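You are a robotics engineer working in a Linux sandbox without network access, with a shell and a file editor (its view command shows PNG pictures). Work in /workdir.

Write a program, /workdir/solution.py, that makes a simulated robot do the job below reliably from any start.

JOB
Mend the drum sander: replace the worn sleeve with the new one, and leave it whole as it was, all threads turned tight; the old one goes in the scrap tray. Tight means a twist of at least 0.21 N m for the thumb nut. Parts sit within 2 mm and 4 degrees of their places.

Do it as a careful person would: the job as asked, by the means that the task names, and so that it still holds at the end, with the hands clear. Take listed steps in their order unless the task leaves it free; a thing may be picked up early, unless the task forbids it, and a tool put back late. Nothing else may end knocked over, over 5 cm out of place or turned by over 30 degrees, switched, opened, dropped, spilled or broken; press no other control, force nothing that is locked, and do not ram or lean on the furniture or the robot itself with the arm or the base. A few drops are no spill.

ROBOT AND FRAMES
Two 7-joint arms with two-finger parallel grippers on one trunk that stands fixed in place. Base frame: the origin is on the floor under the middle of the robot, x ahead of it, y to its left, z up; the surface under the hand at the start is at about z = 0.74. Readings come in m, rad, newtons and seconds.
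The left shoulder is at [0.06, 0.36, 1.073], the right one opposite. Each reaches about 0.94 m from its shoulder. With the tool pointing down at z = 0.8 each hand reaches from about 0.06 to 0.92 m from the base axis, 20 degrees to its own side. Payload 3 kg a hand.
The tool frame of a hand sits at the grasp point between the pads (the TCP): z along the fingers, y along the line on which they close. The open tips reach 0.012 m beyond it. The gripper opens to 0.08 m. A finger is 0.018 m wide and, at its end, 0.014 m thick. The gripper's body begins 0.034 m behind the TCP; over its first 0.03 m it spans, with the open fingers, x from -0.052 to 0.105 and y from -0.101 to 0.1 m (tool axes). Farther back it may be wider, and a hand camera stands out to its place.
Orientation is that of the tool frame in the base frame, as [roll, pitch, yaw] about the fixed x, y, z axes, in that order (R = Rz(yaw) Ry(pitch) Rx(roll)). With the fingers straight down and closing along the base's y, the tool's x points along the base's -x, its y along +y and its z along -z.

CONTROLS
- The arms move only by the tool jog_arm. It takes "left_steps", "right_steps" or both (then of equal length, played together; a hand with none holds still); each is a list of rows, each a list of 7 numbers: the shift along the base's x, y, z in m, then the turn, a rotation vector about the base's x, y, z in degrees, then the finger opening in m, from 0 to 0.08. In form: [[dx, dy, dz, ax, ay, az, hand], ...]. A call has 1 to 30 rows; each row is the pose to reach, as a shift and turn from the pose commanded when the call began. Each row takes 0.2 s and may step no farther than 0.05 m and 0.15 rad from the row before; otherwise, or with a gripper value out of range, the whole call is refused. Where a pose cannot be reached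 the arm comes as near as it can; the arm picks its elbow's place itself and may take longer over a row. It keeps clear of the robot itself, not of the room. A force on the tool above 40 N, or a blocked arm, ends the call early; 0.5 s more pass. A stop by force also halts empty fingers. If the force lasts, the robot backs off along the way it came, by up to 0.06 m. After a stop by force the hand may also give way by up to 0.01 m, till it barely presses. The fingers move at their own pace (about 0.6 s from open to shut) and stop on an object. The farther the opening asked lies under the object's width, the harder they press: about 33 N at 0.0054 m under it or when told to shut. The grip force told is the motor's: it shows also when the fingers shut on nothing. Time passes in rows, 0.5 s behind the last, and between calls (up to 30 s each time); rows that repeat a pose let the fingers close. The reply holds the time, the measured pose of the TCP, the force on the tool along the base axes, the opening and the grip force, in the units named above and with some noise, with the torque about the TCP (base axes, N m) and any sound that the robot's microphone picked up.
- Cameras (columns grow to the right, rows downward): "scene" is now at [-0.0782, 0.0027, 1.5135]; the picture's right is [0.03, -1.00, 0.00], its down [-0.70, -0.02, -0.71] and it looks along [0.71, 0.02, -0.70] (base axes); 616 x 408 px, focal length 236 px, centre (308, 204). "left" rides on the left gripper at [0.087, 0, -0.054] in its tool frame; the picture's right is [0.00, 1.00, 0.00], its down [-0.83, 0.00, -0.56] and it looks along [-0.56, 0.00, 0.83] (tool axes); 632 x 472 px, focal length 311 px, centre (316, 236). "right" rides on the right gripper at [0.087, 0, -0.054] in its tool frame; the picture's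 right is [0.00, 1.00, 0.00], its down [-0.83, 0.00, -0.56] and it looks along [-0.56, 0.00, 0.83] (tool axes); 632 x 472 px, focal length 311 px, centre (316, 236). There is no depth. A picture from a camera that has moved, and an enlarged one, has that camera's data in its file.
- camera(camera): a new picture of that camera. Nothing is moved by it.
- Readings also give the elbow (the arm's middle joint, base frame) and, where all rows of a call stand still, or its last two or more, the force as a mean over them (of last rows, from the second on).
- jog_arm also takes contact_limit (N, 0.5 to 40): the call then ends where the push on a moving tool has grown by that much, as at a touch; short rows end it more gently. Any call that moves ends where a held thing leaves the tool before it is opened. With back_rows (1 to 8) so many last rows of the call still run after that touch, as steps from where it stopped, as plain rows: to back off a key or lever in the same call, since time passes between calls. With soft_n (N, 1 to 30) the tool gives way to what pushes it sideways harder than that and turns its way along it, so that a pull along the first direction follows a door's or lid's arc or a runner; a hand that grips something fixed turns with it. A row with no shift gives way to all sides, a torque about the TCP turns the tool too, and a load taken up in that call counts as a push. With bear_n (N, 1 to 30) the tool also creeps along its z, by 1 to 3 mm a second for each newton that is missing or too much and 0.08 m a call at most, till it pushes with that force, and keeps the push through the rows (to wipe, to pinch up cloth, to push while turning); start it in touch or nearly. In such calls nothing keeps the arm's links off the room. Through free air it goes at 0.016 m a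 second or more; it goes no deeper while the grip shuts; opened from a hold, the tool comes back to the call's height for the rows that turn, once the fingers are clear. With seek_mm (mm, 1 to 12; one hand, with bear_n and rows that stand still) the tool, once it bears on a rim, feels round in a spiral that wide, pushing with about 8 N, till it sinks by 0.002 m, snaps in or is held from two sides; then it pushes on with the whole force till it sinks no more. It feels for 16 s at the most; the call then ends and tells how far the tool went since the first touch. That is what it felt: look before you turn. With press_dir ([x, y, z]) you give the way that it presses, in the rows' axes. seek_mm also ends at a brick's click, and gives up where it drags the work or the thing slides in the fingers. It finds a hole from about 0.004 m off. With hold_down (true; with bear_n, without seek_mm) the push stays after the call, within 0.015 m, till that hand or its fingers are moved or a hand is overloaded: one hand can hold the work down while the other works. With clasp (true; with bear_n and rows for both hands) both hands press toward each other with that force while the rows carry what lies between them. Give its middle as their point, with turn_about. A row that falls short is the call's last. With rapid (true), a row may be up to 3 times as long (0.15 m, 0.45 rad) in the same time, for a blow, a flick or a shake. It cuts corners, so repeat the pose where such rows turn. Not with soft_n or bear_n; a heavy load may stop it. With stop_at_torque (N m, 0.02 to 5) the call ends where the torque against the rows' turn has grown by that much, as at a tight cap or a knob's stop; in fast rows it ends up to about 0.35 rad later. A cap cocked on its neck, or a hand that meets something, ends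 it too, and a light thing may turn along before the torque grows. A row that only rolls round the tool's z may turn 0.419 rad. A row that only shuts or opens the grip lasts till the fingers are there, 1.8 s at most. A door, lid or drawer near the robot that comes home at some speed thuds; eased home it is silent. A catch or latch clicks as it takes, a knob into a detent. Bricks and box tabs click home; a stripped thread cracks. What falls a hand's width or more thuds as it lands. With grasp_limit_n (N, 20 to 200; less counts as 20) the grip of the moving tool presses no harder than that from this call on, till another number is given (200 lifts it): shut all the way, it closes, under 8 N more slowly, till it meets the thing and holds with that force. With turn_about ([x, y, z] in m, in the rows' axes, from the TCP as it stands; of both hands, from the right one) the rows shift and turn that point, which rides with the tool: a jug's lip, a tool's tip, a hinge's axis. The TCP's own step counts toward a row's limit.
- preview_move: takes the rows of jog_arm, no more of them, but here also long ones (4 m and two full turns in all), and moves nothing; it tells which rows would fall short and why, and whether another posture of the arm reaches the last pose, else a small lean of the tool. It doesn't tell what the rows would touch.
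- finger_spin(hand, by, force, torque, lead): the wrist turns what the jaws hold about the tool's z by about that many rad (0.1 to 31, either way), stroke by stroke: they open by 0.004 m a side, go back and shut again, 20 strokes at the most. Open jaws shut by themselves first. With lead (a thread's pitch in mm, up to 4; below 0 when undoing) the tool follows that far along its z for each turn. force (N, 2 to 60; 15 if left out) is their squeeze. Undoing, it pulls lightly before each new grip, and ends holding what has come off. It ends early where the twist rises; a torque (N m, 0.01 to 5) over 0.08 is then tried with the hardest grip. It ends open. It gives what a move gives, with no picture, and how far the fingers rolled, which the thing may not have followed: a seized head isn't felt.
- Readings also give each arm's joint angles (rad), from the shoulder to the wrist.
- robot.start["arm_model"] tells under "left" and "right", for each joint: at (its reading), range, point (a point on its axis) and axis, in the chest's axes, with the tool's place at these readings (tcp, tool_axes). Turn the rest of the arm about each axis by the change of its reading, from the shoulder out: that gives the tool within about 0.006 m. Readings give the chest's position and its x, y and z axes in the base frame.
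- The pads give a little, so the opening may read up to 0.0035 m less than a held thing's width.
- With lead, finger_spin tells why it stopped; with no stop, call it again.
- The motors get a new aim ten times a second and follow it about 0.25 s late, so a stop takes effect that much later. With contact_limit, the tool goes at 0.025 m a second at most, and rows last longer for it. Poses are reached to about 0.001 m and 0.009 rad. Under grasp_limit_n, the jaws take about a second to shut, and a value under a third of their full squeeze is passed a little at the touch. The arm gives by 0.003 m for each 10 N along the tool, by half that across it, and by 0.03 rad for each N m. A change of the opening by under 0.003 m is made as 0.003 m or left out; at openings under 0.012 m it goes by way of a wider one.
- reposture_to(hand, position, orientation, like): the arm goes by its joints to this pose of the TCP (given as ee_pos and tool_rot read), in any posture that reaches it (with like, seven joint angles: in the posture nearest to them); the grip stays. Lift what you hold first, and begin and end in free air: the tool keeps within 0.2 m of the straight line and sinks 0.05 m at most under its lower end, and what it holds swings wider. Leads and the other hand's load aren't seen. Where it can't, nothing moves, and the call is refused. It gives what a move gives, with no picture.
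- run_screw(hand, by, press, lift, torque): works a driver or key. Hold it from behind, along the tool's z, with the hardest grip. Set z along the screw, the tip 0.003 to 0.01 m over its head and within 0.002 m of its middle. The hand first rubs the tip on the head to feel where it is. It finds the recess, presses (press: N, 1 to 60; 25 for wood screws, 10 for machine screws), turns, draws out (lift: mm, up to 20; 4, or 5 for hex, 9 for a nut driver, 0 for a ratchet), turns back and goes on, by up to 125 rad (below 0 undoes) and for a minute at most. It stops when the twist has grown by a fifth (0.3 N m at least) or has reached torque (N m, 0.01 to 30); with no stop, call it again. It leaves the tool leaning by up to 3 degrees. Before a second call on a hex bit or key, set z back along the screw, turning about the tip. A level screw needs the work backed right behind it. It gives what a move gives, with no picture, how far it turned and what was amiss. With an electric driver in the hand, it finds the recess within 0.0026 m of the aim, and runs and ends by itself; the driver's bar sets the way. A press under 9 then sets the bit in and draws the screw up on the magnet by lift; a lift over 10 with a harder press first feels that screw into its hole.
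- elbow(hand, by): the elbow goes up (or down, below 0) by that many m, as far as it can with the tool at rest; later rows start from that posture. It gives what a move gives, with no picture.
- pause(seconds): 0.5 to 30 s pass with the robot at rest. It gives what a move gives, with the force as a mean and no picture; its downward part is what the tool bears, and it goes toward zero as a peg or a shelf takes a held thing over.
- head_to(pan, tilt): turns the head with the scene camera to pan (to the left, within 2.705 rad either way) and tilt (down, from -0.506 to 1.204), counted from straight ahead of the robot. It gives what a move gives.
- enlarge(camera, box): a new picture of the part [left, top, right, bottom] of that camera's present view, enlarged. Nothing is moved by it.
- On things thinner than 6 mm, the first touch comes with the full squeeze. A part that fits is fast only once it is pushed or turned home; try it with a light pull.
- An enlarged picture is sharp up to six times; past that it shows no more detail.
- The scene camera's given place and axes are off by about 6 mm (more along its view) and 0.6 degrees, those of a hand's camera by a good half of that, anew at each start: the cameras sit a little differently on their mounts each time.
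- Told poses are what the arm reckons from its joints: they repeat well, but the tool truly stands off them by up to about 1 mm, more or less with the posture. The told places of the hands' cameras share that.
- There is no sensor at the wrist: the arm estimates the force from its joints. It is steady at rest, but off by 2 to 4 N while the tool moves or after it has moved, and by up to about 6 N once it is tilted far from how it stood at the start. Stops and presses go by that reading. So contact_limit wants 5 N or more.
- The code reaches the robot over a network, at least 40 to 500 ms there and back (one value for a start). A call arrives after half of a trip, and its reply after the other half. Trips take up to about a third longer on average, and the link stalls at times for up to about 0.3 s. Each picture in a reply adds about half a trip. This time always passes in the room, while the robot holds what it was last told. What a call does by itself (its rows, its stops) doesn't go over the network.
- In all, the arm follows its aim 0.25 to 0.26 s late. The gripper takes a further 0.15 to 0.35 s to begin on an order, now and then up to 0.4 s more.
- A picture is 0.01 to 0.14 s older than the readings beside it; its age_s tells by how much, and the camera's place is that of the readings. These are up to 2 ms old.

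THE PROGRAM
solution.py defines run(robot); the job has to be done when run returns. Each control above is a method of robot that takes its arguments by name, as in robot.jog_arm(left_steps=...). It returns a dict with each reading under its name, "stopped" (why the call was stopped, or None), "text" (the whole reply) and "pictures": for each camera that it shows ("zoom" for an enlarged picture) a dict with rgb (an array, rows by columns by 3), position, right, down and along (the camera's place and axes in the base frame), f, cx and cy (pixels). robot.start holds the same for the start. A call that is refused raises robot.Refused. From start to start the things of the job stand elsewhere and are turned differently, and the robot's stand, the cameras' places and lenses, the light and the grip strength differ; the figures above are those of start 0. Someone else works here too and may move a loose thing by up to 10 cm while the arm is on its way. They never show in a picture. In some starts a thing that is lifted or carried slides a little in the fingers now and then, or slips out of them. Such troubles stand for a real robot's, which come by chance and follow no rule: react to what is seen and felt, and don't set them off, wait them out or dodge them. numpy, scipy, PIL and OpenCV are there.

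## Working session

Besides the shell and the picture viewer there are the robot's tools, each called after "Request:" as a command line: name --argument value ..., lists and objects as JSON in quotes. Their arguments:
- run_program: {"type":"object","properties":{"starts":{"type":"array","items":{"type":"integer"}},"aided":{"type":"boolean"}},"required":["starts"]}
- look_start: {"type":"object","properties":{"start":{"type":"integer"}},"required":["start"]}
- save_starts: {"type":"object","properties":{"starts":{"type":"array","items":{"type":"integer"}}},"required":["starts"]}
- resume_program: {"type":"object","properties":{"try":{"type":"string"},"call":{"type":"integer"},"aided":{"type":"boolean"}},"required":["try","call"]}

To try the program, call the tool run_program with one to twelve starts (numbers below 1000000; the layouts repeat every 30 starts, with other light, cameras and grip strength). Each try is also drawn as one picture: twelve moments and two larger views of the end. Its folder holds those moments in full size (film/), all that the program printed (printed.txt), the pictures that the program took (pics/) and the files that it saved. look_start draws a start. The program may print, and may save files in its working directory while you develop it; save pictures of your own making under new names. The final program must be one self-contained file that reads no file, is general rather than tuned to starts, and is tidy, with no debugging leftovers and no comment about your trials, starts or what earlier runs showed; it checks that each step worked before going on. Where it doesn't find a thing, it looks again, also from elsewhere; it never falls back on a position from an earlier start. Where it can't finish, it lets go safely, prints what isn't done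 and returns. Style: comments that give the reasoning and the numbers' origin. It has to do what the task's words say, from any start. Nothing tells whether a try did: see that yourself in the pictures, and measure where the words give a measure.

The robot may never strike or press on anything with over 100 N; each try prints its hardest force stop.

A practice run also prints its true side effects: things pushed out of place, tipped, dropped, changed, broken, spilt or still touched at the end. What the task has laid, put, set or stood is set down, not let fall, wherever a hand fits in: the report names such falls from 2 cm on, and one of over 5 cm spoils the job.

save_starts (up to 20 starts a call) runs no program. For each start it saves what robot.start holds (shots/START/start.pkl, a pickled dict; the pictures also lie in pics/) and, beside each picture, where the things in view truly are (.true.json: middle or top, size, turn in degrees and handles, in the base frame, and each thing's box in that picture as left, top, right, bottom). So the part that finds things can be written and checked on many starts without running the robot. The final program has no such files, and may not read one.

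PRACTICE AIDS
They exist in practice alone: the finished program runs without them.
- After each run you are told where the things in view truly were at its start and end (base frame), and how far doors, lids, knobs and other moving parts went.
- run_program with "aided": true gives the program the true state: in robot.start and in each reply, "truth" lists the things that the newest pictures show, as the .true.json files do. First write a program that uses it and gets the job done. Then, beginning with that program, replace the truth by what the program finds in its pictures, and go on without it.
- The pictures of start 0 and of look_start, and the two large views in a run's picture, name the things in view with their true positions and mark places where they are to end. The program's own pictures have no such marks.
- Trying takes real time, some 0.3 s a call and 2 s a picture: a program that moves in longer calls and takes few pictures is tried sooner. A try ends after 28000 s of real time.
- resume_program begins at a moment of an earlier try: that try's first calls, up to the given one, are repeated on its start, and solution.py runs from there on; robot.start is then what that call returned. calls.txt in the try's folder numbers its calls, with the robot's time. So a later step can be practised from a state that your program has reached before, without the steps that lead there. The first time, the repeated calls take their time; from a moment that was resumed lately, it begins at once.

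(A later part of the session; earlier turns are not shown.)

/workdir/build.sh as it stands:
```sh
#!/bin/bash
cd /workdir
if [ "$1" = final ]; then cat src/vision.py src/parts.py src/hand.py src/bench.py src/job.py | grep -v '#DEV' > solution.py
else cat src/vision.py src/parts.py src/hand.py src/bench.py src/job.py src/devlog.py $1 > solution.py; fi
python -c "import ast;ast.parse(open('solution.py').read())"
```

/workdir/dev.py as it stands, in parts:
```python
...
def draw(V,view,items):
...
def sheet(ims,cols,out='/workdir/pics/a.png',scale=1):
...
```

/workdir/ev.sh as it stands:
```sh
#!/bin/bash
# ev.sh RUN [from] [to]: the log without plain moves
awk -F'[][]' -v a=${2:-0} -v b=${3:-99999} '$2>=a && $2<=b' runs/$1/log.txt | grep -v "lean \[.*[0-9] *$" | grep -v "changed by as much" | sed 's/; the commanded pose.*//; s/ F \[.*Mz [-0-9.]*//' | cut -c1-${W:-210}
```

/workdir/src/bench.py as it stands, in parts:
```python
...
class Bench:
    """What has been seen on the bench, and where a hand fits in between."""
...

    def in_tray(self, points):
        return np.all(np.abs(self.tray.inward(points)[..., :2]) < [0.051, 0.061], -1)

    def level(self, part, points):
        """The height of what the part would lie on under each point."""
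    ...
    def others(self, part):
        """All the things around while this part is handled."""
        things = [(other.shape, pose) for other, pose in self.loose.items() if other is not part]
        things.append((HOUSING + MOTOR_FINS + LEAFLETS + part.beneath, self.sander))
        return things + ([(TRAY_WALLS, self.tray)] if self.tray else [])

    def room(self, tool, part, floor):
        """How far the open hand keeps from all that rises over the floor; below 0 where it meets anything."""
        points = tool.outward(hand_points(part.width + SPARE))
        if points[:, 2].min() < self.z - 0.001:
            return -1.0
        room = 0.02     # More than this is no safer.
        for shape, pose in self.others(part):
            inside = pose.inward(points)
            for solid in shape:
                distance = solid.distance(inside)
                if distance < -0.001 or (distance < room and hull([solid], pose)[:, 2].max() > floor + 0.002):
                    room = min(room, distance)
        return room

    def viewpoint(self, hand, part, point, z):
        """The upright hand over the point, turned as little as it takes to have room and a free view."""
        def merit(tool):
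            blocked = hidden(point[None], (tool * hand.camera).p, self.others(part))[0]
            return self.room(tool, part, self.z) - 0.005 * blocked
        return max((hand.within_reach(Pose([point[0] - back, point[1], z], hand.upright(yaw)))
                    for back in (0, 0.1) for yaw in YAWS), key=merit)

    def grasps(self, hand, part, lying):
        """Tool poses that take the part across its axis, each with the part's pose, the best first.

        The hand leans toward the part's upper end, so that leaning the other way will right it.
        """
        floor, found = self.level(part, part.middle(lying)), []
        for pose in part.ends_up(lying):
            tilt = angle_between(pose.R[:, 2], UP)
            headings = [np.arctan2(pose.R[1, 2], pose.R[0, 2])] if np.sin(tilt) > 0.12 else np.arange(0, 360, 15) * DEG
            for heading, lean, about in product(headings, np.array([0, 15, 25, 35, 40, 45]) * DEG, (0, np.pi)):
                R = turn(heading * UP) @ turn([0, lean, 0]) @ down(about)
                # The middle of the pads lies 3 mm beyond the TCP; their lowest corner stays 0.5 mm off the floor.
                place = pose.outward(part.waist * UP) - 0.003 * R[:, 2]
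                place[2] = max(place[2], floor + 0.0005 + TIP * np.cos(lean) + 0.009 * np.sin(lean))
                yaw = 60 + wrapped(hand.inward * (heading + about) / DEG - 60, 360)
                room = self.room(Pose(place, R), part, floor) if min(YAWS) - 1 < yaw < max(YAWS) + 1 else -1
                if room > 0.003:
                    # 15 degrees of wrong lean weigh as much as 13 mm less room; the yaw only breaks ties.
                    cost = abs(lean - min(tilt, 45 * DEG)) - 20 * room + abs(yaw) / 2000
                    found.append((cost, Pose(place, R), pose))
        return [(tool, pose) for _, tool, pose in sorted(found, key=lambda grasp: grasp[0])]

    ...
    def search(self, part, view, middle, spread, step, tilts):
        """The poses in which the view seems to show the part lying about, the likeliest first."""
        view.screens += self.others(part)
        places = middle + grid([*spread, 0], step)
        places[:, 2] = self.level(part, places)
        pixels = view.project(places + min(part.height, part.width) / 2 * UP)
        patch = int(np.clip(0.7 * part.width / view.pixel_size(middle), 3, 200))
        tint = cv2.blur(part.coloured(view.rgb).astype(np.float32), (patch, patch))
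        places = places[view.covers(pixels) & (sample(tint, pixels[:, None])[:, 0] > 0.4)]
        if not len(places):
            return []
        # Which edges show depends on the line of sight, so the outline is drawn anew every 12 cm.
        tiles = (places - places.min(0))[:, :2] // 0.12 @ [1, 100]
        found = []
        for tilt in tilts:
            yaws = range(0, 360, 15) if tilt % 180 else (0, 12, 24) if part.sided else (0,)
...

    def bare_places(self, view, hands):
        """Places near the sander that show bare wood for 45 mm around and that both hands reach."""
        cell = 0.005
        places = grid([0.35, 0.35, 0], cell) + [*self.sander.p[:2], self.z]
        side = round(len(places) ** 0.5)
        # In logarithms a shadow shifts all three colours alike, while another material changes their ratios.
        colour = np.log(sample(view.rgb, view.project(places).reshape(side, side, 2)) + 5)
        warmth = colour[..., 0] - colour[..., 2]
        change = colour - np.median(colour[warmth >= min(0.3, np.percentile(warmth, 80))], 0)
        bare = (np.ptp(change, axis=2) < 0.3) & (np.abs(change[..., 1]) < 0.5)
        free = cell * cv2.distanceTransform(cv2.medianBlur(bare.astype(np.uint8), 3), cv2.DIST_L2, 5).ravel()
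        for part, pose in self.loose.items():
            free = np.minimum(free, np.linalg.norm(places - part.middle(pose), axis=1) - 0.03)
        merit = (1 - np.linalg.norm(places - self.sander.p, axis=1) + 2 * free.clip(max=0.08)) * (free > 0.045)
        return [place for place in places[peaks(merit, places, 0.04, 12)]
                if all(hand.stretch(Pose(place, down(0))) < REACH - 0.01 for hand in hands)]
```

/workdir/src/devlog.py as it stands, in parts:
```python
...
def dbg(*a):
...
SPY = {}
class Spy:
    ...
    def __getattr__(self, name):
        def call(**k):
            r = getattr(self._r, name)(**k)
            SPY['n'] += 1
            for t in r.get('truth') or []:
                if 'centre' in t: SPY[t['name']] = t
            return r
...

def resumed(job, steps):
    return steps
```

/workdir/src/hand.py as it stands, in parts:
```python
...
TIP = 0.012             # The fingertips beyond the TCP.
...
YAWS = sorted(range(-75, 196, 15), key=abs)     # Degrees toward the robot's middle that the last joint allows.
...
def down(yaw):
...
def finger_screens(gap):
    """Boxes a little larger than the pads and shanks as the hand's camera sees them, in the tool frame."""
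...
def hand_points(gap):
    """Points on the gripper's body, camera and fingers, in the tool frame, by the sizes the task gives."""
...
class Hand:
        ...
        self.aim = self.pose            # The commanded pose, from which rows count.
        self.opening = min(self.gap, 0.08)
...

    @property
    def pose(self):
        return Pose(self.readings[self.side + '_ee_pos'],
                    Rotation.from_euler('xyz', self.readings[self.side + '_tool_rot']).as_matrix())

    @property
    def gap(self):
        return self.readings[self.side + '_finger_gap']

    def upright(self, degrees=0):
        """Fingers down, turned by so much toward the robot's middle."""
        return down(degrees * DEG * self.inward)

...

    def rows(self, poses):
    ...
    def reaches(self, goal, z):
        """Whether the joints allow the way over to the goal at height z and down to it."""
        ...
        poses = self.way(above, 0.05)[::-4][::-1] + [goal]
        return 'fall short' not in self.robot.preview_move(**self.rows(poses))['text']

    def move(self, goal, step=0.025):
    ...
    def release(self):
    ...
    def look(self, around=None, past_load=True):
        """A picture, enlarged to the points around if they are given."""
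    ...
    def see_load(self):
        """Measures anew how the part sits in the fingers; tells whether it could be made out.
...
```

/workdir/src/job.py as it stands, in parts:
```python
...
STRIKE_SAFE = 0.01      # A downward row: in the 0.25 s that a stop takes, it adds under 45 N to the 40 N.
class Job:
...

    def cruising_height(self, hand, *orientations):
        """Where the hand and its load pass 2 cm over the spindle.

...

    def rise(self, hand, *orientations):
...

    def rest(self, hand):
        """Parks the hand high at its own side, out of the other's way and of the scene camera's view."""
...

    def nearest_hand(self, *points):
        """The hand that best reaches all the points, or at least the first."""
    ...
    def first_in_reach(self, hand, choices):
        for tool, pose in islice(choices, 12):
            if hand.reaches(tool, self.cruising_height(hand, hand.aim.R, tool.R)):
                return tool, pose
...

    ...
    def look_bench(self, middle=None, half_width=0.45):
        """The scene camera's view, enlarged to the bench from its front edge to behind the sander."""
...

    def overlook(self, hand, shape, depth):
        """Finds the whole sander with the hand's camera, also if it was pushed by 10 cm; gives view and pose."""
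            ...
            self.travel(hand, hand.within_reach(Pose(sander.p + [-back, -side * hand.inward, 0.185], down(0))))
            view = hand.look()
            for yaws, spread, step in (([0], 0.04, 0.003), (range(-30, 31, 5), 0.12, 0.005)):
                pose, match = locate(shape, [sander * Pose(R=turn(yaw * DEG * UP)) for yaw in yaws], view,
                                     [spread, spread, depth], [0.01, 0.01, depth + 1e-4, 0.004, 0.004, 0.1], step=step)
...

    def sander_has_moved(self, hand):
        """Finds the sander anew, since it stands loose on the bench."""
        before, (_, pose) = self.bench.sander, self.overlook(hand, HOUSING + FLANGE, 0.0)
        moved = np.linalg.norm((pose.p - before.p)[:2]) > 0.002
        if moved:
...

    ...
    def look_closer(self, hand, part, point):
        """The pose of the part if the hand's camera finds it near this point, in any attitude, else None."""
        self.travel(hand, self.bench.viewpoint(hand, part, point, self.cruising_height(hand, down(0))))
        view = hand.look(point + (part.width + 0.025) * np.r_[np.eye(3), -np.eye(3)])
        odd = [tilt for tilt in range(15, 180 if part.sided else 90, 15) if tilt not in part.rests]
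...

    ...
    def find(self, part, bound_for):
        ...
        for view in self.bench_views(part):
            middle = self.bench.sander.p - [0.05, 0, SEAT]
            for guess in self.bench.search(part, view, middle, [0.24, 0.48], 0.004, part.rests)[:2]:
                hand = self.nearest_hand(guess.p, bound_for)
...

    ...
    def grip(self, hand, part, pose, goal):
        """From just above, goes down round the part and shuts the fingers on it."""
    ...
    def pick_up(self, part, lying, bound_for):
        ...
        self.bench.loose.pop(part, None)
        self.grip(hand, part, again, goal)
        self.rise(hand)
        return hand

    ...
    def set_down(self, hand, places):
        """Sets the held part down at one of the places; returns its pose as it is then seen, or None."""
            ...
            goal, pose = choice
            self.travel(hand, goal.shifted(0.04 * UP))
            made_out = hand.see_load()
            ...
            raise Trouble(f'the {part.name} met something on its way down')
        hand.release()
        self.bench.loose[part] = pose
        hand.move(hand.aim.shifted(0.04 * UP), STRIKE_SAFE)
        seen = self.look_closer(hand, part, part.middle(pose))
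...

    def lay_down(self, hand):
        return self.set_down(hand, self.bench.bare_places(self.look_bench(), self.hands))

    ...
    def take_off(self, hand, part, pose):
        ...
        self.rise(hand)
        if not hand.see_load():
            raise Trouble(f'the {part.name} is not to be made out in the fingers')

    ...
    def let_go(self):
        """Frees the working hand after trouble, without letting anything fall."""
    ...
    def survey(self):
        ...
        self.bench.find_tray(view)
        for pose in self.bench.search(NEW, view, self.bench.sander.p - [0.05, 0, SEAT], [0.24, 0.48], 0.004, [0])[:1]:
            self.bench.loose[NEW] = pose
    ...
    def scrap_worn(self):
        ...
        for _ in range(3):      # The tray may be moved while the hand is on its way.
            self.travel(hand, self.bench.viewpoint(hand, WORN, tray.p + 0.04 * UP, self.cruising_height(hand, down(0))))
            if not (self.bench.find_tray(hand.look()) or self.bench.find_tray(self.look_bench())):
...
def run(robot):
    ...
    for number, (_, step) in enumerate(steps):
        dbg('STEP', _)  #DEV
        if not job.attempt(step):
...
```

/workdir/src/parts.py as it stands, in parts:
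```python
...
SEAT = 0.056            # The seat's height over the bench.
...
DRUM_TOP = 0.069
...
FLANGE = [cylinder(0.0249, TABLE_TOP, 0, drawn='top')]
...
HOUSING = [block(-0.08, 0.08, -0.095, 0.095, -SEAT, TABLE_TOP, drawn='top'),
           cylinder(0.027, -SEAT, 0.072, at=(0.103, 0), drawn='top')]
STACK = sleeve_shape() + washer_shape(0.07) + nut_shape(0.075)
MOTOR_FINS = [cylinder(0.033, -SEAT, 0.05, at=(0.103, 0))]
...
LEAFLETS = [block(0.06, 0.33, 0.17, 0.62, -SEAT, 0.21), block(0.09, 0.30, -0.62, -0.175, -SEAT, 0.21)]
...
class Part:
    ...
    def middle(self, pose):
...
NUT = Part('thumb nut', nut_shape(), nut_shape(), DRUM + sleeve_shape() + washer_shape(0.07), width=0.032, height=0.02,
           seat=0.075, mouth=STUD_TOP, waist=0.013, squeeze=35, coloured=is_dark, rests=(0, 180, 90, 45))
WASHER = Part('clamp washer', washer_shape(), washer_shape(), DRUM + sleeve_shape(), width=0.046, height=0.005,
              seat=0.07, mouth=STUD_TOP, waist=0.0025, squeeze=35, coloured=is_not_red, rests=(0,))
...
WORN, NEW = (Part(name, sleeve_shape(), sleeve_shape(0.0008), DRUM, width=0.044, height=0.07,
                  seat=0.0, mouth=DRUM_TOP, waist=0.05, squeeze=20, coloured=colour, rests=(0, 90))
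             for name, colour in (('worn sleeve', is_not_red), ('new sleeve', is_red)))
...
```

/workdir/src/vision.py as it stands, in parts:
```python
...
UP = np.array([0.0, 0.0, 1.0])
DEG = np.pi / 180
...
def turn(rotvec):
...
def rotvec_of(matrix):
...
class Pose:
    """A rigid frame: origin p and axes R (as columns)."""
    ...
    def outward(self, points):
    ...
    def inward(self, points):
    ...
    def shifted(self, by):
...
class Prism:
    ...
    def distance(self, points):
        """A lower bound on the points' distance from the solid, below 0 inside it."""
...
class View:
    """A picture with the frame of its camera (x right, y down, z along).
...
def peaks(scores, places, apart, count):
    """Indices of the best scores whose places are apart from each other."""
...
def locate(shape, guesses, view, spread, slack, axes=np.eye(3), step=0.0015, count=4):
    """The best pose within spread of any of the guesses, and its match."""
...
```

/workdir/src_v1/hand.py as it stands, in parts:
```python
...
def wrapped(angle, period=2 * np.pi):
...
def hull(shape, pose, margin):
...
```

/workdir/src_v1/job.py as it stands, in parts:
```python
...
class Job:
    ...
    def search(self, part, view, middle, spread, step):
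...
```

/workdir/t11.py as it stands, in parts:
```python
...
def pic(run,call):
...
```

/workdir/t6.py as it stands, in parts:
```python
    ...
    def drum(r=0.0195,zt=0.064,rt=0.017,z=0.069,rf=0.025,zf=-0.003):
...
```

View /workdir/pics/a.png

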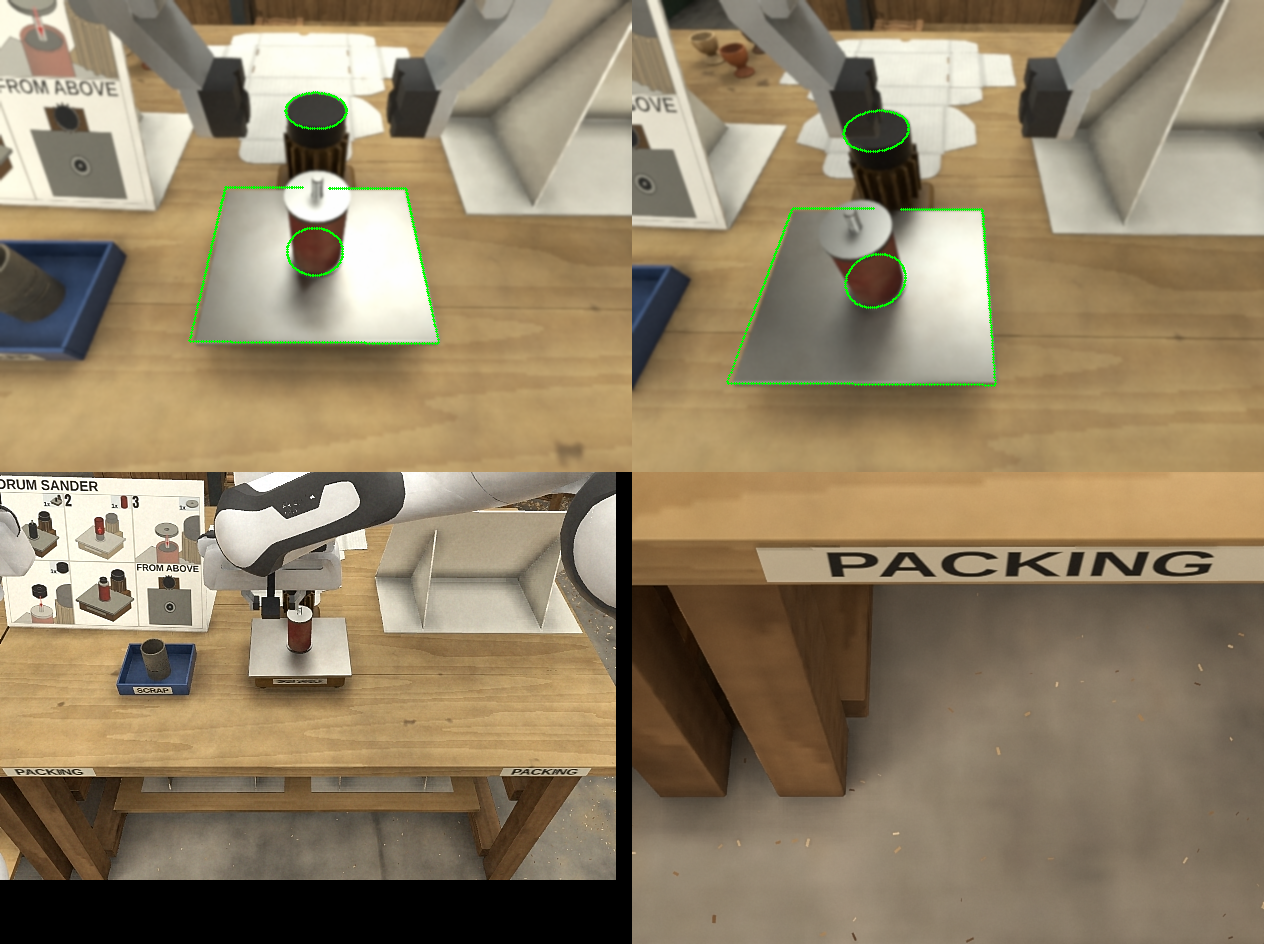

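```bash
cd /workdir && cat > ed.py <<'E'
def ed(f,*pairs):
    p='/workdir/src/'+f; s=open(p).read()
    for a,b in zip(pairs[::2],pairs[1::2]):
        if isinstance(a,tuple):
            i=s.index(a[0]); j=s.index(a[1],i); s=s[:i]+b+s[j:]
        else:
            assert s.count(a)==1,(s.count(a),a); s=s.replace(a,b)
    open(p,'w').write(s)
E
python - <<'E'
from ed import ed
ed('bench.py',
"""        things.append((HOUSING + MOTOR_FINS + LEAFLETS + part.beneath, self.sander))""",
"""        things.append((HOUSING + MOTOR_FINS + part.beneath, self.sander))""",
'''        """All the things around while this part is handled."""''','''        """The things in the working area while this part is handled."""''',
"""        for shape, pose in self.others(part):
            inside""","""        for shape, pose in self.others(part) + [(LEAFLETS, self.sander)]:
            inside""",
"""    def in_tray(""",'''    @property
    def clear_z(self):
        """Where the fingertips pass 2 cm over the tallest that can be there: a sleeve on top of the drum."""
        return self.sander.p[2] + DRUM_TOP + NEW.height + TIP + 0.02

    @property
    def area(self):
        """The middle and half sizes of the working area, which begins at the bench's edge 0.24 before the spindle."""
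        return self.sander.p - [0.015, 0, SEAT], [0.22, 0.48]

    def in_tray(''',
"""    def viewpoint(self, hand, part, point, z):""",'''    def carrying_z(self, hand, way):
        """The height for carrying a part along the way: low, so that a fall is short, but with 25 mm to slide."""
        points = np.vstack([hand_points(0.06), hull(hand.part.shape, hand.held)])
        swept = np.vstack([pose.outward(points) - pose.p[2] * UP for pose in way])
        z = self.z - swept[:, 2].min()
        for corners in (hull([solid], pose) for shape, pose in self.others(hand.part) for solid in shape):
            over = np.all((swept > corners.min(0) - 0.012)[:, :2] & (swept < corners.max(0) + 0.012)[:, :2], 1)
            z = max(z, corners[:, 2].max() - swept[over, 2].min(initial=np.inf))
        return z + 0.025

    def viewpoint(self, hand, part, point):''',
"point[1], z], hand.upright(yaw)","point[1], self.clear_z], hand.upright(yaw)",
("            for heading, lean, about in product(","        return [(tool, pose) for _"),
'''            leans = np.array([0, 10, 20, 30, 40, 45]) * DEG
            for heading, lean, about, lift in product(headings, leans, (0, np.pi), (0, 0.006) if part is NUT else (0,)):
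                R = turn(heading * UP) @ turn([0, lean, 0]) @ down(about)
                # The middle of the pads lies 3 mm beyond the TCP; their lowest corner stays 0.5 mm off the floor.
                # The nut may also be taken 6 mm higher, which lifts the gripper's body over the sander's table.
                place = pose.outward(part.waist * UP) - 0.003 * R[:, 2]
                place[2] = max(place[2], floor + 0.0005 + TIP * np.cos(lean) + 0.009 * np.sin(lean)) + lift
                yaw = 60 + wrapped(hand.inward * (heading + about) / DEG - 60, 360)
                room = self.room(Pose(place, R), part, floor) if min(YAWS) - 1 < yaw < max(YAWS) + 1 else -1
                if room > 0.003:
                    # 10 degrees of wrong lean weigh as much as 9 mm less room; the yaw only breaks ties.
                    cost = abs(lean - min(tilt, 45 * DEG)) - 20 * room + 60 * lift + abs(yaw) / 2000
                    found.append((cost, Pose(place, R), pose))
''',
"""        places[:, 2] = self.level(part, places)
""","""        places[:, 2] = self.level(part, places)
        for other in self.loose.keys() - {part}:
            places = places[np.linalg.norm((places - other.middle(self.loose[other]))[:, :2], axis=1) > 0.015]
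""",
'''        """Places near the sander that show bare wood for 45 mm around and that both hands reach."""''',
'''        """Places that show bare wood for 45 mm around and that the hands reach.

        The best are near the point, roomy, and far from the front edge, over which a fallen part might roll.
        """''',
"def bare_places(self, view, hands):","def bare_places(self, view, point, hands):",
("        merit = (1 - np","                if all(hand.stretch"),
"""        depth = (places[:, 0] - self.sander.p[0]).clip(max=-0.05)
        merit = (2 - np.linalg.norm((places - point)[:, :2], axis=1) + 2 * free.clip(max=0.08) + 2 * depth) * (free > 0.045)
        return [place for place in places[peaks(merit, places, 0.03, 50)]
""")
ed('hand.py',
"""        return 'fall short' not in self.robot.preview_move(**self.rows(poses))['text']""",
"""        text = self.robot.preview_move(**self.rows(poses))['text']
        if 'fall short' in text: dbg('preview', goal.p, len(poses), text[:200])  #DEV
        return 'fall short' not in text""")
ed('job.py',
("    def cruising_height(","    def rest("),
'''    def rise(self, hand, z):
        if hand.aim.p[2] < z - 0.003:
            hand.move(Pose([*hand.aim.p[:2], z], hand.aim.R))

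    def travel(self, hand, goal):
        """Takes the hand up, across and down to the goal."""
        if self.active not in (None, hand):
            self.rest(self.active)
        self.active = hand
        if np.linalg.norm((goal.p - hand.aim.p)[:2]) > 0.004 or np.linalg.norm(rotvec_of(goal.R @ hand.aim.R.T)) > 0.1:
            way = hand.way(goal, 0.02)
            swept = np.vstack([Pose([*pose.p[:2], self.bench.z], pose.R).outward(hand_points(0.06)) for pose in way])
            grazes = min(leaflet.distance(self.bench.sander.inward(swept)) for leaflet in LEAFLETS) < 0.003
            z = self.bench.carrying_z(hand, way) if hand.part and not grazes else self.bench.clear_z
            self.rise(hand, z)
            above = Pose([*goal.p[:2], max(goal.p[2], z)], goal.R)
            if grazes:      # Draw back from the leaflets first, and do the turning there.
                x = self.bench.sander.p[0] - 0.08
                hand.move(Pose([min(x, hand.aim.p[0]), *hand.aim.p[1:]], hand.aim.R))
                hand.move(Pose([min(x, above.p[0]), *above.p[1:]], above.R))
            hand.move(above)
            if goal.p[2] >= z:
                return
        hand.move(goal, STRIKE_SAFE)

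''',
"hand.reaches(tool, self.cruising_height(hand, hand.aim.R, tool.R))","hand.reaches(tool, self.bench.clear_z)",
"""    def overlook(self, hand, shape, depth):""","""    def overlook(self, hand, shape, depth, screens=()):""",
"""            view = hand.look()
            for yaws""","""            view = hand.look()
            view.screens += screens
            for yaws""",
"""        before, (_, pose) = self.bench.sander, self.overlook(hand, HOUSING + FLANGE, 0.0)
""","""        before = self.bench.sander
        _, pose = self.overlook(hand, HOUSING, 0.0, [(STACK, before)])
""",
"""        self.travel(hand, self.bench.viewpoint(hand, part, point, self.cruising_height(hand, down(0))))
        view =""","""        self.travel(hand, self.bench.viewpoint(hand, part, point))
        view =""",
"self.bench.viewpoint(hand, part, point, self.cruising_height(hand, down(0)))","self.bench.viewpoint(hand, part, point)",
"""            middle = self.bench.sander.p - [0.05, 0, SEAT]
            for guess in self.bench.search(part, view, middle, [0.24, 0.48], 0.004, part.rests)[:2]:""",
"""            for guess in self.bench.search(part, view, *self.bench.area, 0.004, part.rests)[:2]:""",
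"""        self.grip(hand, part, again, goal)
        self.rise(hand)""","""        self.grip(hand, part, again, goal)
        hand.move(hand.aim.shifted(0.025 * UP))""",
"self.travel(hand, goal.shifted(0.04 * UP))","self.travel(hand, goal.shifted(0.025 * UP))",
"""        return self.set_down(hand, self.bench.bare_places(self.look_bench(), self.hands))""",
'''        """Sets the held part down on the bench, where the hand that is to use it can take it."""
        user = self.nearest_hand((self.bench.tray if hand.part is WORN else self.bench.sander).p)
        return self.set_down(hand, self.bench.bare_places(self.look_bench(), hand.pose.p, [hand, user]))''',
"""        self.rise(hand)
        if not hand.see_load():""","""        if not hand.see_load():""",
"""            hand.release()
        self.rise(hand)
""","""            hand.release()
        self.rise(hand, self.bench.clear_z)
""",
"self.bench.search(NEW, view, self.bench.sander.p - [0.05, 0, SEAT], [0.24, 0.48], 0.004, [0])","self.bench.search(NEW, view, *self.bench.area, 0.004, [0])",
"tray.p + 0.04 * UP, self.cruising_height(hand, down(0))))","tray.p + 0.04 * UP))",
"        dbg('STEP', _)  #DEV","        dbg('STEP', _); SPY['step'] = _  #DEV",
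)
ed('devlog.py',
"""            SPY['n'] += 1
""","""            SPY['n'] += 1
""",
"""        def call(**k):
""","""        def call(**k):
            dump()
""",
"""def resumed(job, steps):
    return steps
""","""def dump():
    import pickle
    job = SPY.get('job')
    if job is None or job.bench is None: return
    P = lambda p: p and (p.p.tolist(), p.R.tolist())
    st = dict(n=SPY['n'], step=SPY['step'], sander=P(job.bench.sander), tray=P(job.bench.tray), scene_mount=P(job.scene_mount),
              loose={k.name: P(v) for k, v in job.bench.loose.items()}, active=job.active and job.active.side,
              hands={h.side: (P(h.mount), h.part and h.part.name, P(h.held), job.seat_z.get(h) and float(job.seat_z[h]), P(h.aim), h.opening) for h in job.hands})
    with open('states.txt', 'a') as f: print(repr(st), file=f)


STATE = None


def resumed(job, steps):
    SPY['job'] = job
    st = STATE
    if st is None: return steps
    P = lambda p: p and Pose(*p)
    parts = {p.name: p for p in (NUT, WASHER, WORN, NEW)}
    job.scene_mount = P(st['scene_mount'])
    job.scene = View(job.robot.camera(camera='scene')['pictures']['scene'])
    SPY['n'] += st['n']; SPY['step'] = st['step']
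    job.bench = Bench(P(st['sander'])); job.bench.tray = P(st['tray'])
    job.bench.loose = {parts[k]: P(v) for k, v in st['loose'].items()}
    for h in job.hands:
        m, part, held, z, aim, opening = st['hands'][h.side]
        h.mount, h.part, h.held, job.seat_z[h], h.aim, h.opening = P(m), parts.get(part), P(held), z, P(aim), opening
        if h.side == st['active']: job.active = h
    steps = steps[[n for n, _ in steps].index(st['step']):]
    return prelude(job, steps)


def prelude(job, steps):
    job.let_go()
    return steps
""")
E
cat > res.sh <<'E'
#!/bin/bash
# res.sh RUN CALL [extra.py]: dev build that resumes with the program's state after that call
cd /workdir; (echo; echo "STATE = $(grep "^{'n': $2," runs/$1/states.txt | head -1)"; [ -n "$3" ] && cat $3) > /tmp/st.py; ./build.sh /tmp/st.py
E
chmod +x res.sh; grep -n "cruising\|self.rise" src/job.py; ./build.sh
```

```text
37:            self.rise(hand, z)
399:        self.rise(hand, self.bench.clear_z)
```

Request:
run_program --starts '[0,1,2,3,4,5]' --aided true

```text
start 0: the program ran to its end; ended at 888 s after 277 calls; force stops 0; side effects: none; picture: runs/018_start0/film.png
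truly, at the start (base frame, m): new sleeve middle [0.597, -0.259, 0.775], turned 171.0 degrees; clamp washer middle [0.65, -0.005, 0.868], turned -90.0 degrees; thumb nut middle [0.65, -0.005, 0.881], turned -90.0 degrees; worn sleeve middle [0.65, -0.005, 0.831], turned -90.0 degrees; scrap tray top [0.62, 0.265, 0.744], turned -90.0 degrees; mailer leaflet middle [0.833, -0.395, 0.873], turned 90.0 degrees; scrap tray middle [0.62, 0.265, 0.755], turned -90.0 degrees; sander leaflet middle [0.84, 0.393, 0.873], turned -92.0 degrees
truly, at the end (base frame, m): new sleeve middle [0.648, -0.005, 0.831], turned -146.0 degrees; clamp washer middle [0.648, -0.005, 0.868], turned -87.0 degrees; thumb nut middle [0.649, -0.005, 0.881], turned 156.0 degrees; worn sleeve middle [0.619, 0.265, 0.779], turned -45.0 degrees; scrap tray top [0.62, 0.265, 0.744], turned -90.0 degrees; scrap tray middle [0.62, 0.265, 0.755], turned -90.0 degrees
truly, parts that move: white mailer tuck flap turns from 90 (shut) to 0 (open) degrees: -0 at the start, -0 to -0 on the way, -0 at the end; white mailer lid turns from 90 (shut) to 0 (open) degrees: -0 at the start, -0 to -0 on the way, -0 at the end; white mailer left lid wing turns from 90 (shut) to 0 (open) degrees: 0 at the start, 0 to 0 on the way, 0 at the end; white mailer right lid wing turns from 90 (shut) to 0 (open) degrees: 0 at the start, 0 to 0 on the way, 0 at the end; white mailer back wall turns from 90 (shut) to 0 (open) degrees: -0 at the start, -0 to -0 on the way, -0 at the end; white mailer left back ear turns from 90 (shut) to 0 (open) degrees: 0 at the start, 0 to 0 on the way, 0 at the end; white mailer right back ear turns from 90 (shut) to 0 (open) degrees: 0 at the start, 0 to 0 on the way, 0 at the end
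Trouble: stopped in row 9 (right hand): the held thing left the tool; the commanded pose is now the measured one
Done: the new sleeve is on, the thumb nut is tight, and the worn sleeve is in the scrap tray.

start 1: the program ran to its end; ended at 512 s after 154 calls; force stops 0; side effects: none; picture: runs/018_start1/film.png
truly, at the start (base frame, m): new sleeve middle [0.505, -0.29, 0.775], turned -58.0 degrees; clamp washer middle [0.65, -0.005, 0.868], turned -90.0 degrees; thumb nut middle [0.65, -0.005, 0.881], turned -90.0 degrees; worn sleeve middle [0.65, -0.005, 0.831], turned -90.0 degrees; scrap tray top [0.62, 0.265, 0.744], turned -90.0 degrees; drum sander middle [0.677, -0.005, 0.813], turned -90.0 degrees; scrap tray middle [0.62, 0.265, 0.755], turned -90.0 degrees; mailer leaflet middle [0.833, -0.395, 0.873], turned 90.0 degrees
truly, at the end (base frame, m): new sleeve middle [0.505, -0.29, 0.775], turned -58.0 degrees; clamp washer middle [0.65, -0.005, 0.868], turned -90.0 degrees; thumb nut middle [0.819, -0.417, 0.753], turned 11.0 degrees; worn sleeve middle [0.65, -0.005, 0.831], turned -90.0 degrees; scrap tray top [0.62, 0.265, 0.744], turned -90.0 degrees; mailer leaflet middle [0.833, -0.395, 0.873], turned 90.0 degrees; scrap tray middle [0.62, 0.265, 0.755], turned -90.0 degrees
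truly, parts that move: white mailer tuck flap turns from 90 (shut) to 0 (open) degrees: -0 at the start, -0 to -0 on the way, -0 at the end; white mailer lid turns from 90 (shut) to 0 (open) degrees: -0 at the start, -0 to -0 on the way, -0 at the end; white mailer left lid wing turns from 90 (shut) to 0 (open) degrees: 0 at the start, 0 to 0 on the way, 0 at the end; white mailer right lid wing turns from 90 (shut) to 0 (open) degrees: 0 at the start, 0 to 0 on the way, 0 at the end; white mailer back wall turns from 90 (shut) to 0 (open) degrees: -0 at the start, -0 to -0 on the way, -0 at the end; white mailer left back ear turns from 90 (shut) to 0 (open) degrees: 0 at the start, 0 to 0 on the way, 0 at the end; white mailer right back ear turns from 90 (shut) to 0 (open) degrees: 0 at the start, 0 to 0 on the way, 0 at the end
Trouble: stopped in row 13 (right hand): the held thing left the tool; the commanded pose is now the measured one
Trouble: no hand gets at the thumb nut
Trouble: no hand gets at the thumb nut
Trouble: no hand gets at the thumb nut
Trouble: no hand gets at the thumb nut
Trouble: no hand gets at the thumb nut
Not done: take off the thumb nut; take off the washer; put the worn sleeve in the scrap tray; put on the new sleeve; put on the washer; screw the thumb nut tight; take the hands clear

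start 2: the program ran to its end; ended at 850 s after 272 calls; force stops 0; side effects: none; picture: runs/018_start2/film.png
truly, at the start (base frame, m): new sleeve middle [0.569, -0.201, 0.775], turned -37.0 degrees; clamp washer middle [0.7, 0.045, 0.868], turned -90.0 degrees; thumb nut middle [0.7, 0.045, 0.881], turned -90.0 degrees; worn sleeve middle [0.7, 0.045, 0.831], turned -90.0 degrees; scrap tray top [0.67, 0.315, 0.744], turned -90.0 degrees; scrap tray middle [0.67, 0.315, 0.755], turned -90.0 degrees; drum sander middle [0.727, 0.045, 0.813], turned -90.0 degrees; mailer leaflet middle [0.883, -0.345, 0.873], turned 90.0 degrees
truly, at the end (base frame, m): new sleeve middle [0.7, 0.045, 0.831], turned 8.0 degrees; clamp washer middle [0.699, 0.045, 0.868], turned -83.0 degrees; thumb nut middle [0.7, 0.045, 0.881], turned -160.0 degrees; worn sleeve middle [0.669, 0.316, 0.779], turned -45.0 degrees; scrap tray top [0.67, 0.315, 0.744], turned -90.0 degrees; scrap tray middle [0.67, 0.315, 0.755], turned -90.0 degrees
truly, parts that move: white mailer tuck flap turns from 90 (shut) to 0 (open) degrees: -0 at the start, -0 to -0 on the way, -0 at the end; white mailer lid turns from 90 (shut) to 0 (open) degrees: -0 at the start, -0 to -0 on the way, -0 at the end; white mailer left lid wing turns from 90 (shut) to 0 (open) degrees: 0 at the start, 0 to 0 on the way, 0 at the end; white mailer right lid wing turns from 90 (shut) to 0 (open) degrees: 0 at the start, 0 to 0 on the way, 0 at the end; white mailer back wall turns from 90 (shut) to 0 (open) degrees: -0 at the start, -0 to -0 on the way, -0 at the end; white mailer left back ear turns from 90 (shut) to 0 (open) degrees: 0 at the start, 0 to 0 on the way, 0 at the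 end; white mailer right back ear turns from 90 (shut) to 0 (open) degrees: 0 at the start, 0 to 0 on the way, 0 at the end
Trouble: stopped in row 6 (left hand): the held thing left the tool; the commanded pose is now the measured one
Done: the new sleeve is on, the thumb nut is tight, and the worn sleeve is in the scrap tray.

start 3: the program ran to its end; ended at 857 s after 417 calls; force stops 0; side effects: none; picture: runs/018_start3/film.png
truly, at the start (base frame, m): new sleeve middle [0.602, -0.228, 0.775], turned -164.0 degrees; clamp washer middle [0.7, -0.055, 0.868], turned -90.0 degrees; thumb nut middle [0.7, -0.055, 0.881], turned -90.0 degrees; worn sleeve middle [0.7, -0.055, 0.831], turned -90.0 degrees; scrap tray top [0.67, 0.215, 0.744], turned -90.0 degrees; drum sander middle [0.727, -0.055, 0.813], turned -90.0 degrees; scrap tray middle [0.67, 0.215, 0.755], turned -90.0 degrees
truly, at the end (base frame, m): new sleeve middle [0.699, -0.055, 0.831], turned -134.0 degrees; clamp washer middle [0.7, -0.055, 0.868], turned -90.0 degrees; thumb nut middle [0.65, -0.235, 0.75], turned 0.0 degrees; worn sleeve middle [0.67, 0.215, 0.779], turned -44.0 degrees; scrap tray top [0.67, 0.215, 0.744], turned -90.0 degrees; drum sander middle [0.727, -0.055, 0.813], turned -90.0 degrees; mailer leaflet middle [0.883, -0.445, 0.873], turned 90.0 degrees; white mailer tuck flap middle [0.897, -0.025, 0.741], turned to -0.0 degrees (shut 90.0, open 0.0); white mailer left lid wing middle [0.976, -0.128, 0.741], turned to 0.0 degrees (shut 90.0, open 0.0); scrap tray middle [0.67, 0.215, 0.755], turned -90.0 degrees
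truly, parts that move: white mailer tuck flap turns from 90 (shut) to 0 (open) degrees: -0 at the start, -0 to -0 on the way, -0 at the end; white mailer lid turns from 90 (shut) to 0 (open) degrees: -0 at the start, -0 to -0 on the way, -0 at the end; white mailer left lid wing turns from 90 (shut) to 0 (open) degrees: 0 at the start, 0 to 0 on the way, 0 at the end; white mailer right lid wing turns from 90 (shut) to 0 (open) degrees: 0 at the start, 0 to 0 on the way, 0 at the end; white mailer back wall turns from 90 (shut) to 0 (open) degrees: -0 at the start, -0 to -0 on the way, -0 at the end; white mailer left back ear turns from 90 (shut) to 0 (open) degrees: 0 at the start, 0 to 0 on the way, 0 at the end; white mailer right back ear turns from 90 (shut) to 0 (open) degrees: 0 at the start, 0 to 0 on the way, 0 at the end
Trouble: the spindle does not look ready for the thumb nut
Trouble: the spindle does not look ready for the thumb nut
Trouble: the spindle does not look ready for the thumb nut
Trouble: the spindle does not look ready for the thumb nut
Trouble: the spindle does not look ready for the thumb nut
Trouble: the spindle does not look ready for the thumb nut
Not done: screw the thumb nut tight; take the hands clear

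start 4: the program ran to its end; ended at 1095 s after 392 calls; force stops 0; side effects: none; picture: runs/018_start4/film.png
truly, at the start (base frame, m): new sleeve middle [0.592, -0.202, 0.775], turned 72.0 degrees; clamp washer middle [0.7, -0.055, 0.868], turned -90.0 degrees; thumb nut middle [0.7, -0.055, 0.881], turned -90.0 degrees; worn sleeve middle [0.7, -0.055, 0.831], turned -90.0 degrees; scrap tray top [0.67, 0.215, 0.744], turned -90.0 degrees; scrap tray middle [0.67, 0.215, 0.755], turned -90.0 degrees
truly, at the end (base frame, m): new sleeve middle [0.7, -0.055, 0.831], turned 100.0 degrees; clamp washer middle [0.7, -0.054, 0.868], turned -87.0 degrees; thumb nut middle [0.7, -0.055, 0.881], turned -94.0 degrees; worn sleeve middle [0.67, 0.215, 0.779], turned -45.0 degrees; scrap tray top [0.67, 0.215, 0.744], turned -90.0 degrees; scrap tray middle [0.67, 0.215, 0.755], turned -90.0 degrees
truly, parts that move: white mailer tuck flap turns from 90 (shut) to 0 (open) degrees: -0 at the start, -0 to -0 on the way, -0 at the end; white mailer lid turns from 90 (shut) to 0 (open) degrees: -0 at the start, -0 to -0 on the way, -0 at the end; white mailer left lid wing turns from 90 (shut) to 0 (open) degrees: 0 at the start, 0 to 0 on the way, 0 at the end; white mailer right lid wing turns from 90 (shut) to 0 (open) degrees: 0 at the start, 0 to 0 on the way, 0 at the end; white mailer back wall turns from 90 (shut) to 0 (open) degrees: -0 at the start, -0 to -0 on the way, -0 at the end; white mailer left back ear turns from 90 (shut) to 0 (open) degrees: 0 at the start, 0 to 0 on the way, 0 at the end; white mailer right back ear turns from 90 (shut) to 0 (open) degrees: 0 at the start, 0 to 0 on the way, 0 at the end
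Trouble: stopped in row 5 (right hand): the held thing left the tool; the commanded pose is now the measured one
Trouble: no hand gets at the clamp washer
Trouble: the spindle does not look ready for the thumb nut
Trouble: stopped in row 5 (right hand): the held thing left the tool; the commanded pose is now the measured one
Trouble: the spindle does not look ready for the thumb nut
Done: the new sleeve is on, the thumb nut is tight, and the worn sleeve is in the scrap tray.

start 5: the program ran to its end; ended at 954 s after 272 calls; force stops 0; side effects: none; picture: runs/018_start5/film.png
truly, at the start (base frame, m): new sleeve middle [0.514, -0.158, 0.775], turned -62.0 degrees; clamp washer middle [0.65, 0.045, 0.868], turned -90.0 degrees; thumb nut middle [0.65, 0.045, 0.881], turned -90.0 degrees; worn sleeve middle [0.65, 0.045, 0.831], turned -90.0 degrees; scrap tray top [0.62, 0.315, 0.744], turned -90.0 degrees; mailer leaflet middle [0.833, -0.345, 0.873], turned 90.0 degrees; scrap tray middle [0.62, 0.315, 0.755], turned -90.0 degrees; drum sander middle [0.677, 0.045, 0.813], turned -90.0 degrees
truly, at the end (base frame, m): new sleeve middle [0.648, 0.045, 0.831], turned -103.0 degrees; clamp washer middle [0.649, 0.045, 0.868], turned -93.0 degrees; thumb nut middle [0.648, 0.045, 0.881], turned -124.0 degrees; worn sleeve middle [0.621, 0.315, 0.779], turned -45.0 degrees; scrap tray top [0.62, 0.315, 0.744], turned -90.0 degrees; scrap tray middle [0.62, 0.315, 0.755], turned -90.0 degrees
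truly, parts that move: white mailer tuck flap turns from 90 (shut) to 0 (open) degrees: -0 at the start, -0 to -0 on the way, -0 at the end; white mailer lid turns from 90 (shut) to 0 (open) degrees: -0 at the start, -0 to -0 on the way, -0 at the end; white mailer left lid wing turns from 90 (shut) to 0 (open) degrees: 0 at the start, 0 to 0 on the way, 0 at the end; white mailer right lid wing turns from 90 (shut) to 0 (open) degrees: 0 at the start, 0 to 0 on the way, 0 at the end; white mailer back wall turns from 90 (shut) to 0 (open) degrees: -0 at the start, -0 to -0 on the way, -0 at the end; white mailer left back ear turns from 90 (shut) to 0 (open) degrees: 0 at the start, 0 to 0 on the way, 0 at the end; white mailer right back ear turns from 90 (shut) to 0 (open) degrees: 0 at the start, 0 to 0 on the way, 0 at the end
Trouble: the spindle does not look ready for the thumb nut
Done: the new sleeve is on, the thumb nut is tight, and the worn sleeve is in the scrap tray.
```

```bash
cd /workdir && for s in 0 1 2 4; do echo "== $s"; ./ev.sh 018_start$s | grep -B1 -A7 "TROUBLE stopped" | grep -v "on_spindle.* 0\.[0-4][0-9]*$\|TROUBLE stopped" | sed 's/), (.*)\] truth/ truth/; s/stopped in row.*//' | cut -c1-150; done; grep -h preview runs/018*/log.txt | head -3; for s in 0 2 3 4 5; do echo $s $(grep -h " spindle \[\|  stud" runs/018_start$s/log.txt | awk '{print $1 substr($2,1,2) $NF}' | head -8); done
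```

```text
== 0
[211] 590 r move<travel<find_spindle [0.6277, -0.1546, 0.9303] lean [-0.1 -0.2] yaw 26 gap 0.0 24.7 ['heard: thud', '
[220] overlook [ 0.6491 -0.0069  0.7963] [-0.0007  0.0009 -0.0034] 0.53
[220] overlook [ 0.6491 -0.0059  0.7963] [ 0.001   0.0007 -0.0068] 0.73
[221] search thumb nut [([0.622, -0.196, 0.75], 0, 0.95 truth [0.623, -0.198, 0.75] tilt 0 err [-1.1  2.5  0.3]
[223] search thumb nut [([0.622, -0.199, 0.75], 0, 0.93 truth [0.623, -0.198, 0.75] tilt 0 err [-1.2 -1.4  0.4]
[227] pick_up thumb nut [ 0.0006 -0.0007  0.    ] 0.91 truth [0.623, -0.198, 0.75] tilt 0 err [-0.5 -2.1  0.4]
== 1
[78] 335 r move<travel<set_down [0.6271, -0.0846, 0.9293] lean [ 0.1 -0.2] yaw 175 gap 0.0 18.4 ['heard: thud, thud', '
[87] overlook [ 0.651  -0.0047  0.7962] [-0.0009 -0.0005  0.0103] 0.56
[87] overlook [ 0.651  -0.0046  0.7962] [-0.0009 -0.0005  0.0102] 0.56
[89] overlook [ 0.6505 -0.006   0.7962] [-0.0009  0.0002  0.0088] 0.61
[90] search thumb nut [([0.83, -0.427, 0.752], 50, 0.91 truth [0.819, -0.417, 0.753] tilt 0 err [11.  -9.6 -1.2]
[94] search thumb nut [([0.821, -0.416, 0.75], 0, 0.81 truth [0.819, -0.417, 0.753] tilt 0 err [ 1.7  0.8 -2.5]
== 2
[178] 540 l move<rise<travel [0.5394, 0.1568, 0.922] lean [-0.3 -0.3] yaw -0 gap 0.035 0.1 ['heard: thud', '
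[187] overlook [0.701  0.0449 0.7964] [-0.0003 -0.0003  0.0034] 0.52
[187] overlook [0.701  0.0449 0.7964] [-0.0003 -0.0003  0.0033] 0.52
[189] overlook [0.7011 0.0436 0.7964] [-0.0008  0.0001 -0.0017] 0.58
[189] overlook [0.7011 0.0436 0.7964] [-0.0008  0.0001 -0.0017] 0.58
[191] overlook [0.7006 0.044  0.7964] [-0.0004  0.001   0.0016] 0.65
== 4
[178] 543 r move<rise<travel [0.713, -0.3993, 0.8817] lean [-0.3 -0.1] yaw -0 gap 0.0 28.3 ['
[189] overlook [ 0.7009 -0.0548  0.7959] [-0.0001  0.0009 -0.001 ] 0.55
[189] overlook [ 0.7009 -0.0546  0.7959] [ 0.      0.0008 -0.001 ] 0.53
[191] overlook [ 0.7007 -0.0556  0.7959] [-0.0011 -0.0004 -0.0011] 0.6
[191] overlook [ 0.7007 -0.0556  0.7959] [-0.0011 -0.0004 -0.0014] 0.59
[193] overlook [ 0.7006 -0.0529  0.7959] [ 0.0014  0.0008 -0.0048] 0.78
--
[288] 756 r move<rise<travel [0.6489, -0.234, 0.9008] lean [-0.1 -0.3] yaw 75 gap 0.0 29.0 ['
[297] overlook [ 0.7006 -0.0547  0.7959] [-0.      0.0002 -0.0008] 0.53
[297] overlook [ 0.7006 -0.0546  0.7959] [ 0.      0.0002 -0.001 ] 0.55
[299] overlook [ 0.6986 -0.0559  0.7959] [ 0.0002  0.0006 -0.0056] 0.68
[300] search thumb nut [([0.648, -0.236, 0.75], 0, 0.97 truth [0.65, -0.236, 0.75] tilt 0 err [-2.2  0.1 -0.1]
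[302] search thumb nut [([0.649, -0.235, 0.75], 0, 0.88 truth [0.65, -0.236, 0.75] tilt 0 err [-0.6  0.7 -0. ]
[78] preview [ 0.4947 -0.0046  0.758 ] 12 right hand would fall short: row 8, 9, 10, 11, 12 (row 8: joint 7 at its end (1 is at the shoulder); short by 0.006 m and 2.304 rad; another posture of the arm reaches the last pose)
[79] preview [0.5298 0.1554 0.758 ] 15 right hand would fall short: row 8, 9, 10, 11, 12, 13, 14 (row 8: joint 7 at its end (1 is at the shoulder); short by 0.009 m and 2.409 rad; another posture of the arm reaches the last pose)
[80] preview [ 0.4947 -0.0346  0.758 ] 12 right hand would fall short: row 8, 9, 10, 11, 12 (row 8: joint 2, 7 at its end (1 is at the shoulder); short by 0.008 m and 2.321 rad; another posture of the arm reaches the last pose)
0 [158]sp0.88 [186]sp0.83 [186]st0.58 [238]sp0.74 [238]st0.55
2 [152]sp0.9 [208]sp0.79 [208]st0.84 [237]sp0.7 [237]st0.88
3 [151]sp0.9 [179]sp0.75 [179]st0.83 [206]sp0.38 [242]sp0.36 [282]sp0.39 [324]sp0.37 [359]sp0.38
4 [149]sp0.95 [230]sp0.78 [230]st0.91 [257]sp0.53 [315]sp0.54 [349]sp0.62 [349]st0.52
5 [141]sp0.95 [167]sp0.9 [167]st0.74 [193]sp0.58 [230]sp0.61 [230]st0.6
```

```bash
cd /workdir && cat > t12.py <<'E'
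from t11 import *
PARTS={p.name:p for p in (NUT,WASHER,WORN,NEW)}
def state(run,call):
    run=glob.glob(f'runs/{run}*')[0]
    for l in open(run+'/states.txt'):
        if l.startswith("{'n': %d,"%call): return eval(l)
def hview(run,call,load=True):
    st=state(run,call-1); m,part,held,z,aim,op=st['hands'][st['active']]
    aim=Pose(*aim); sc=[(finger_screens(PARTS[part].width if part else op),aim)]
    if part and load: sc.append((PARTS[part].shape,aim*Pose(*held)))
    return View(pic(run,call),Pose(*m),sc),Pose([*st['sander'][0][:2],z or .796]),st
if __name__=='__main__':
    ims=[]
    for run,c in (('018_start3',206),('018_start4',257)):
        v,g,st=hview(run,c)
        p,m=locate(NUT.beneath,[g],v,[.008,.008,0],[0.005, 0.005, 1e-4, 1e-3, 1e-3, 1e-6], step=0.001); print(p.p-g.p,m)
        ims.append(draw(S,v,[(NUT.beneath,p)])[::-1,::-1])
    sheet(ims,2)
E
python t12.py;  ./ev.sh 018_start4 100 222 | grep "search clamp\|pick_up\|preview\|TROU" | sed 's/), (.*)\] truth/ truth/' | cut -c1-150
```

```text
[-0.0002 -0.0002  0.    ] 0.38347557187080383
[-0. -0.  0.] 0.5341090559959412
[105] search clamp washer [([0.713, -0.399, 0.742], 0, 0.85 truth [0.714, -0.4, 0.742] tilt 0 err [-1.   0.8  0.4]
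[138] pick_up new sleeve [ 0.0001 -0.0001 -0.0002] 0.98 truth [0.592, -0.202, 0.775] tilt 0 err [-0.2 -0.2  0.1]
[160] search clamp washer [([0.728, 0.183, 0.742], 0, 0.82 truth [0.714, -0.4, 0.742] tilt 0 err [1.440e+01 5.833e+02 3.000e-01]
[164] search clamp washer [([0.697, 0.153, 0.761], 61, 0.41 truth [0.714, -0.4, 0.742] tilt 0 err [-16.6 553.   19. ]
[167] search clamp washer [([0.713, -0.399, 0.742], 0, 0.87 truth [0.714, -0.4, 0.742] tilt 0 err [-0.6  0.8  0.4]
[170] pick_up clamp washer [ 0.0002 -0.0001 -0.0003] 0.87 truth [0.714, -0.4, 0.742] tilt 0 err [-0.4  0.7  0.1]
[178] TROUBLE stopped in row 5 (right hand): the held thing left the tool
[194] search clamp washer [([0.73, 0.184, 0.742], 0, 0.86 truth [0.714, -0.399, 0.742] tilt 0 err [1.580e+01 5.829e+02 3.000e-01]
[197] search clamp washer [([0.722, 0.178, 0.763], 82, 0.61 truth [0.714, -0.399, 0.742] tilt 0 err [  8.  577.2  20.6]
[197] TROUBLE no hand gets at the clamp washer
[207] search clamp washer [([0.729, 0.184, 0.742], 0, 0.83 truth [0.714, -0.399, 0.742] tilt 0 err [1.460e+01 5.825e+02 3.000e-01]
[210] search clamp washer [([0.723, 0.188, 0.763], 77, 0.33 truth [0.714, -0.399, 0.742] tilt 0 err [  8.6 586.9  20.7]
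[213] search clamp washer [([0.714, -0.399, 0.742], 0, 0.86 truth [0.714, -0.399, 0.742] tilt 0 err [-0.3  0.1  0.4]
[216] pick_up clamp washer [ 0.0003 -0.0001 -0.0004] 0.87 truth [0.714, -0.399, 0.742] tilt 0 err [-0.1  0.  -0.1]
```

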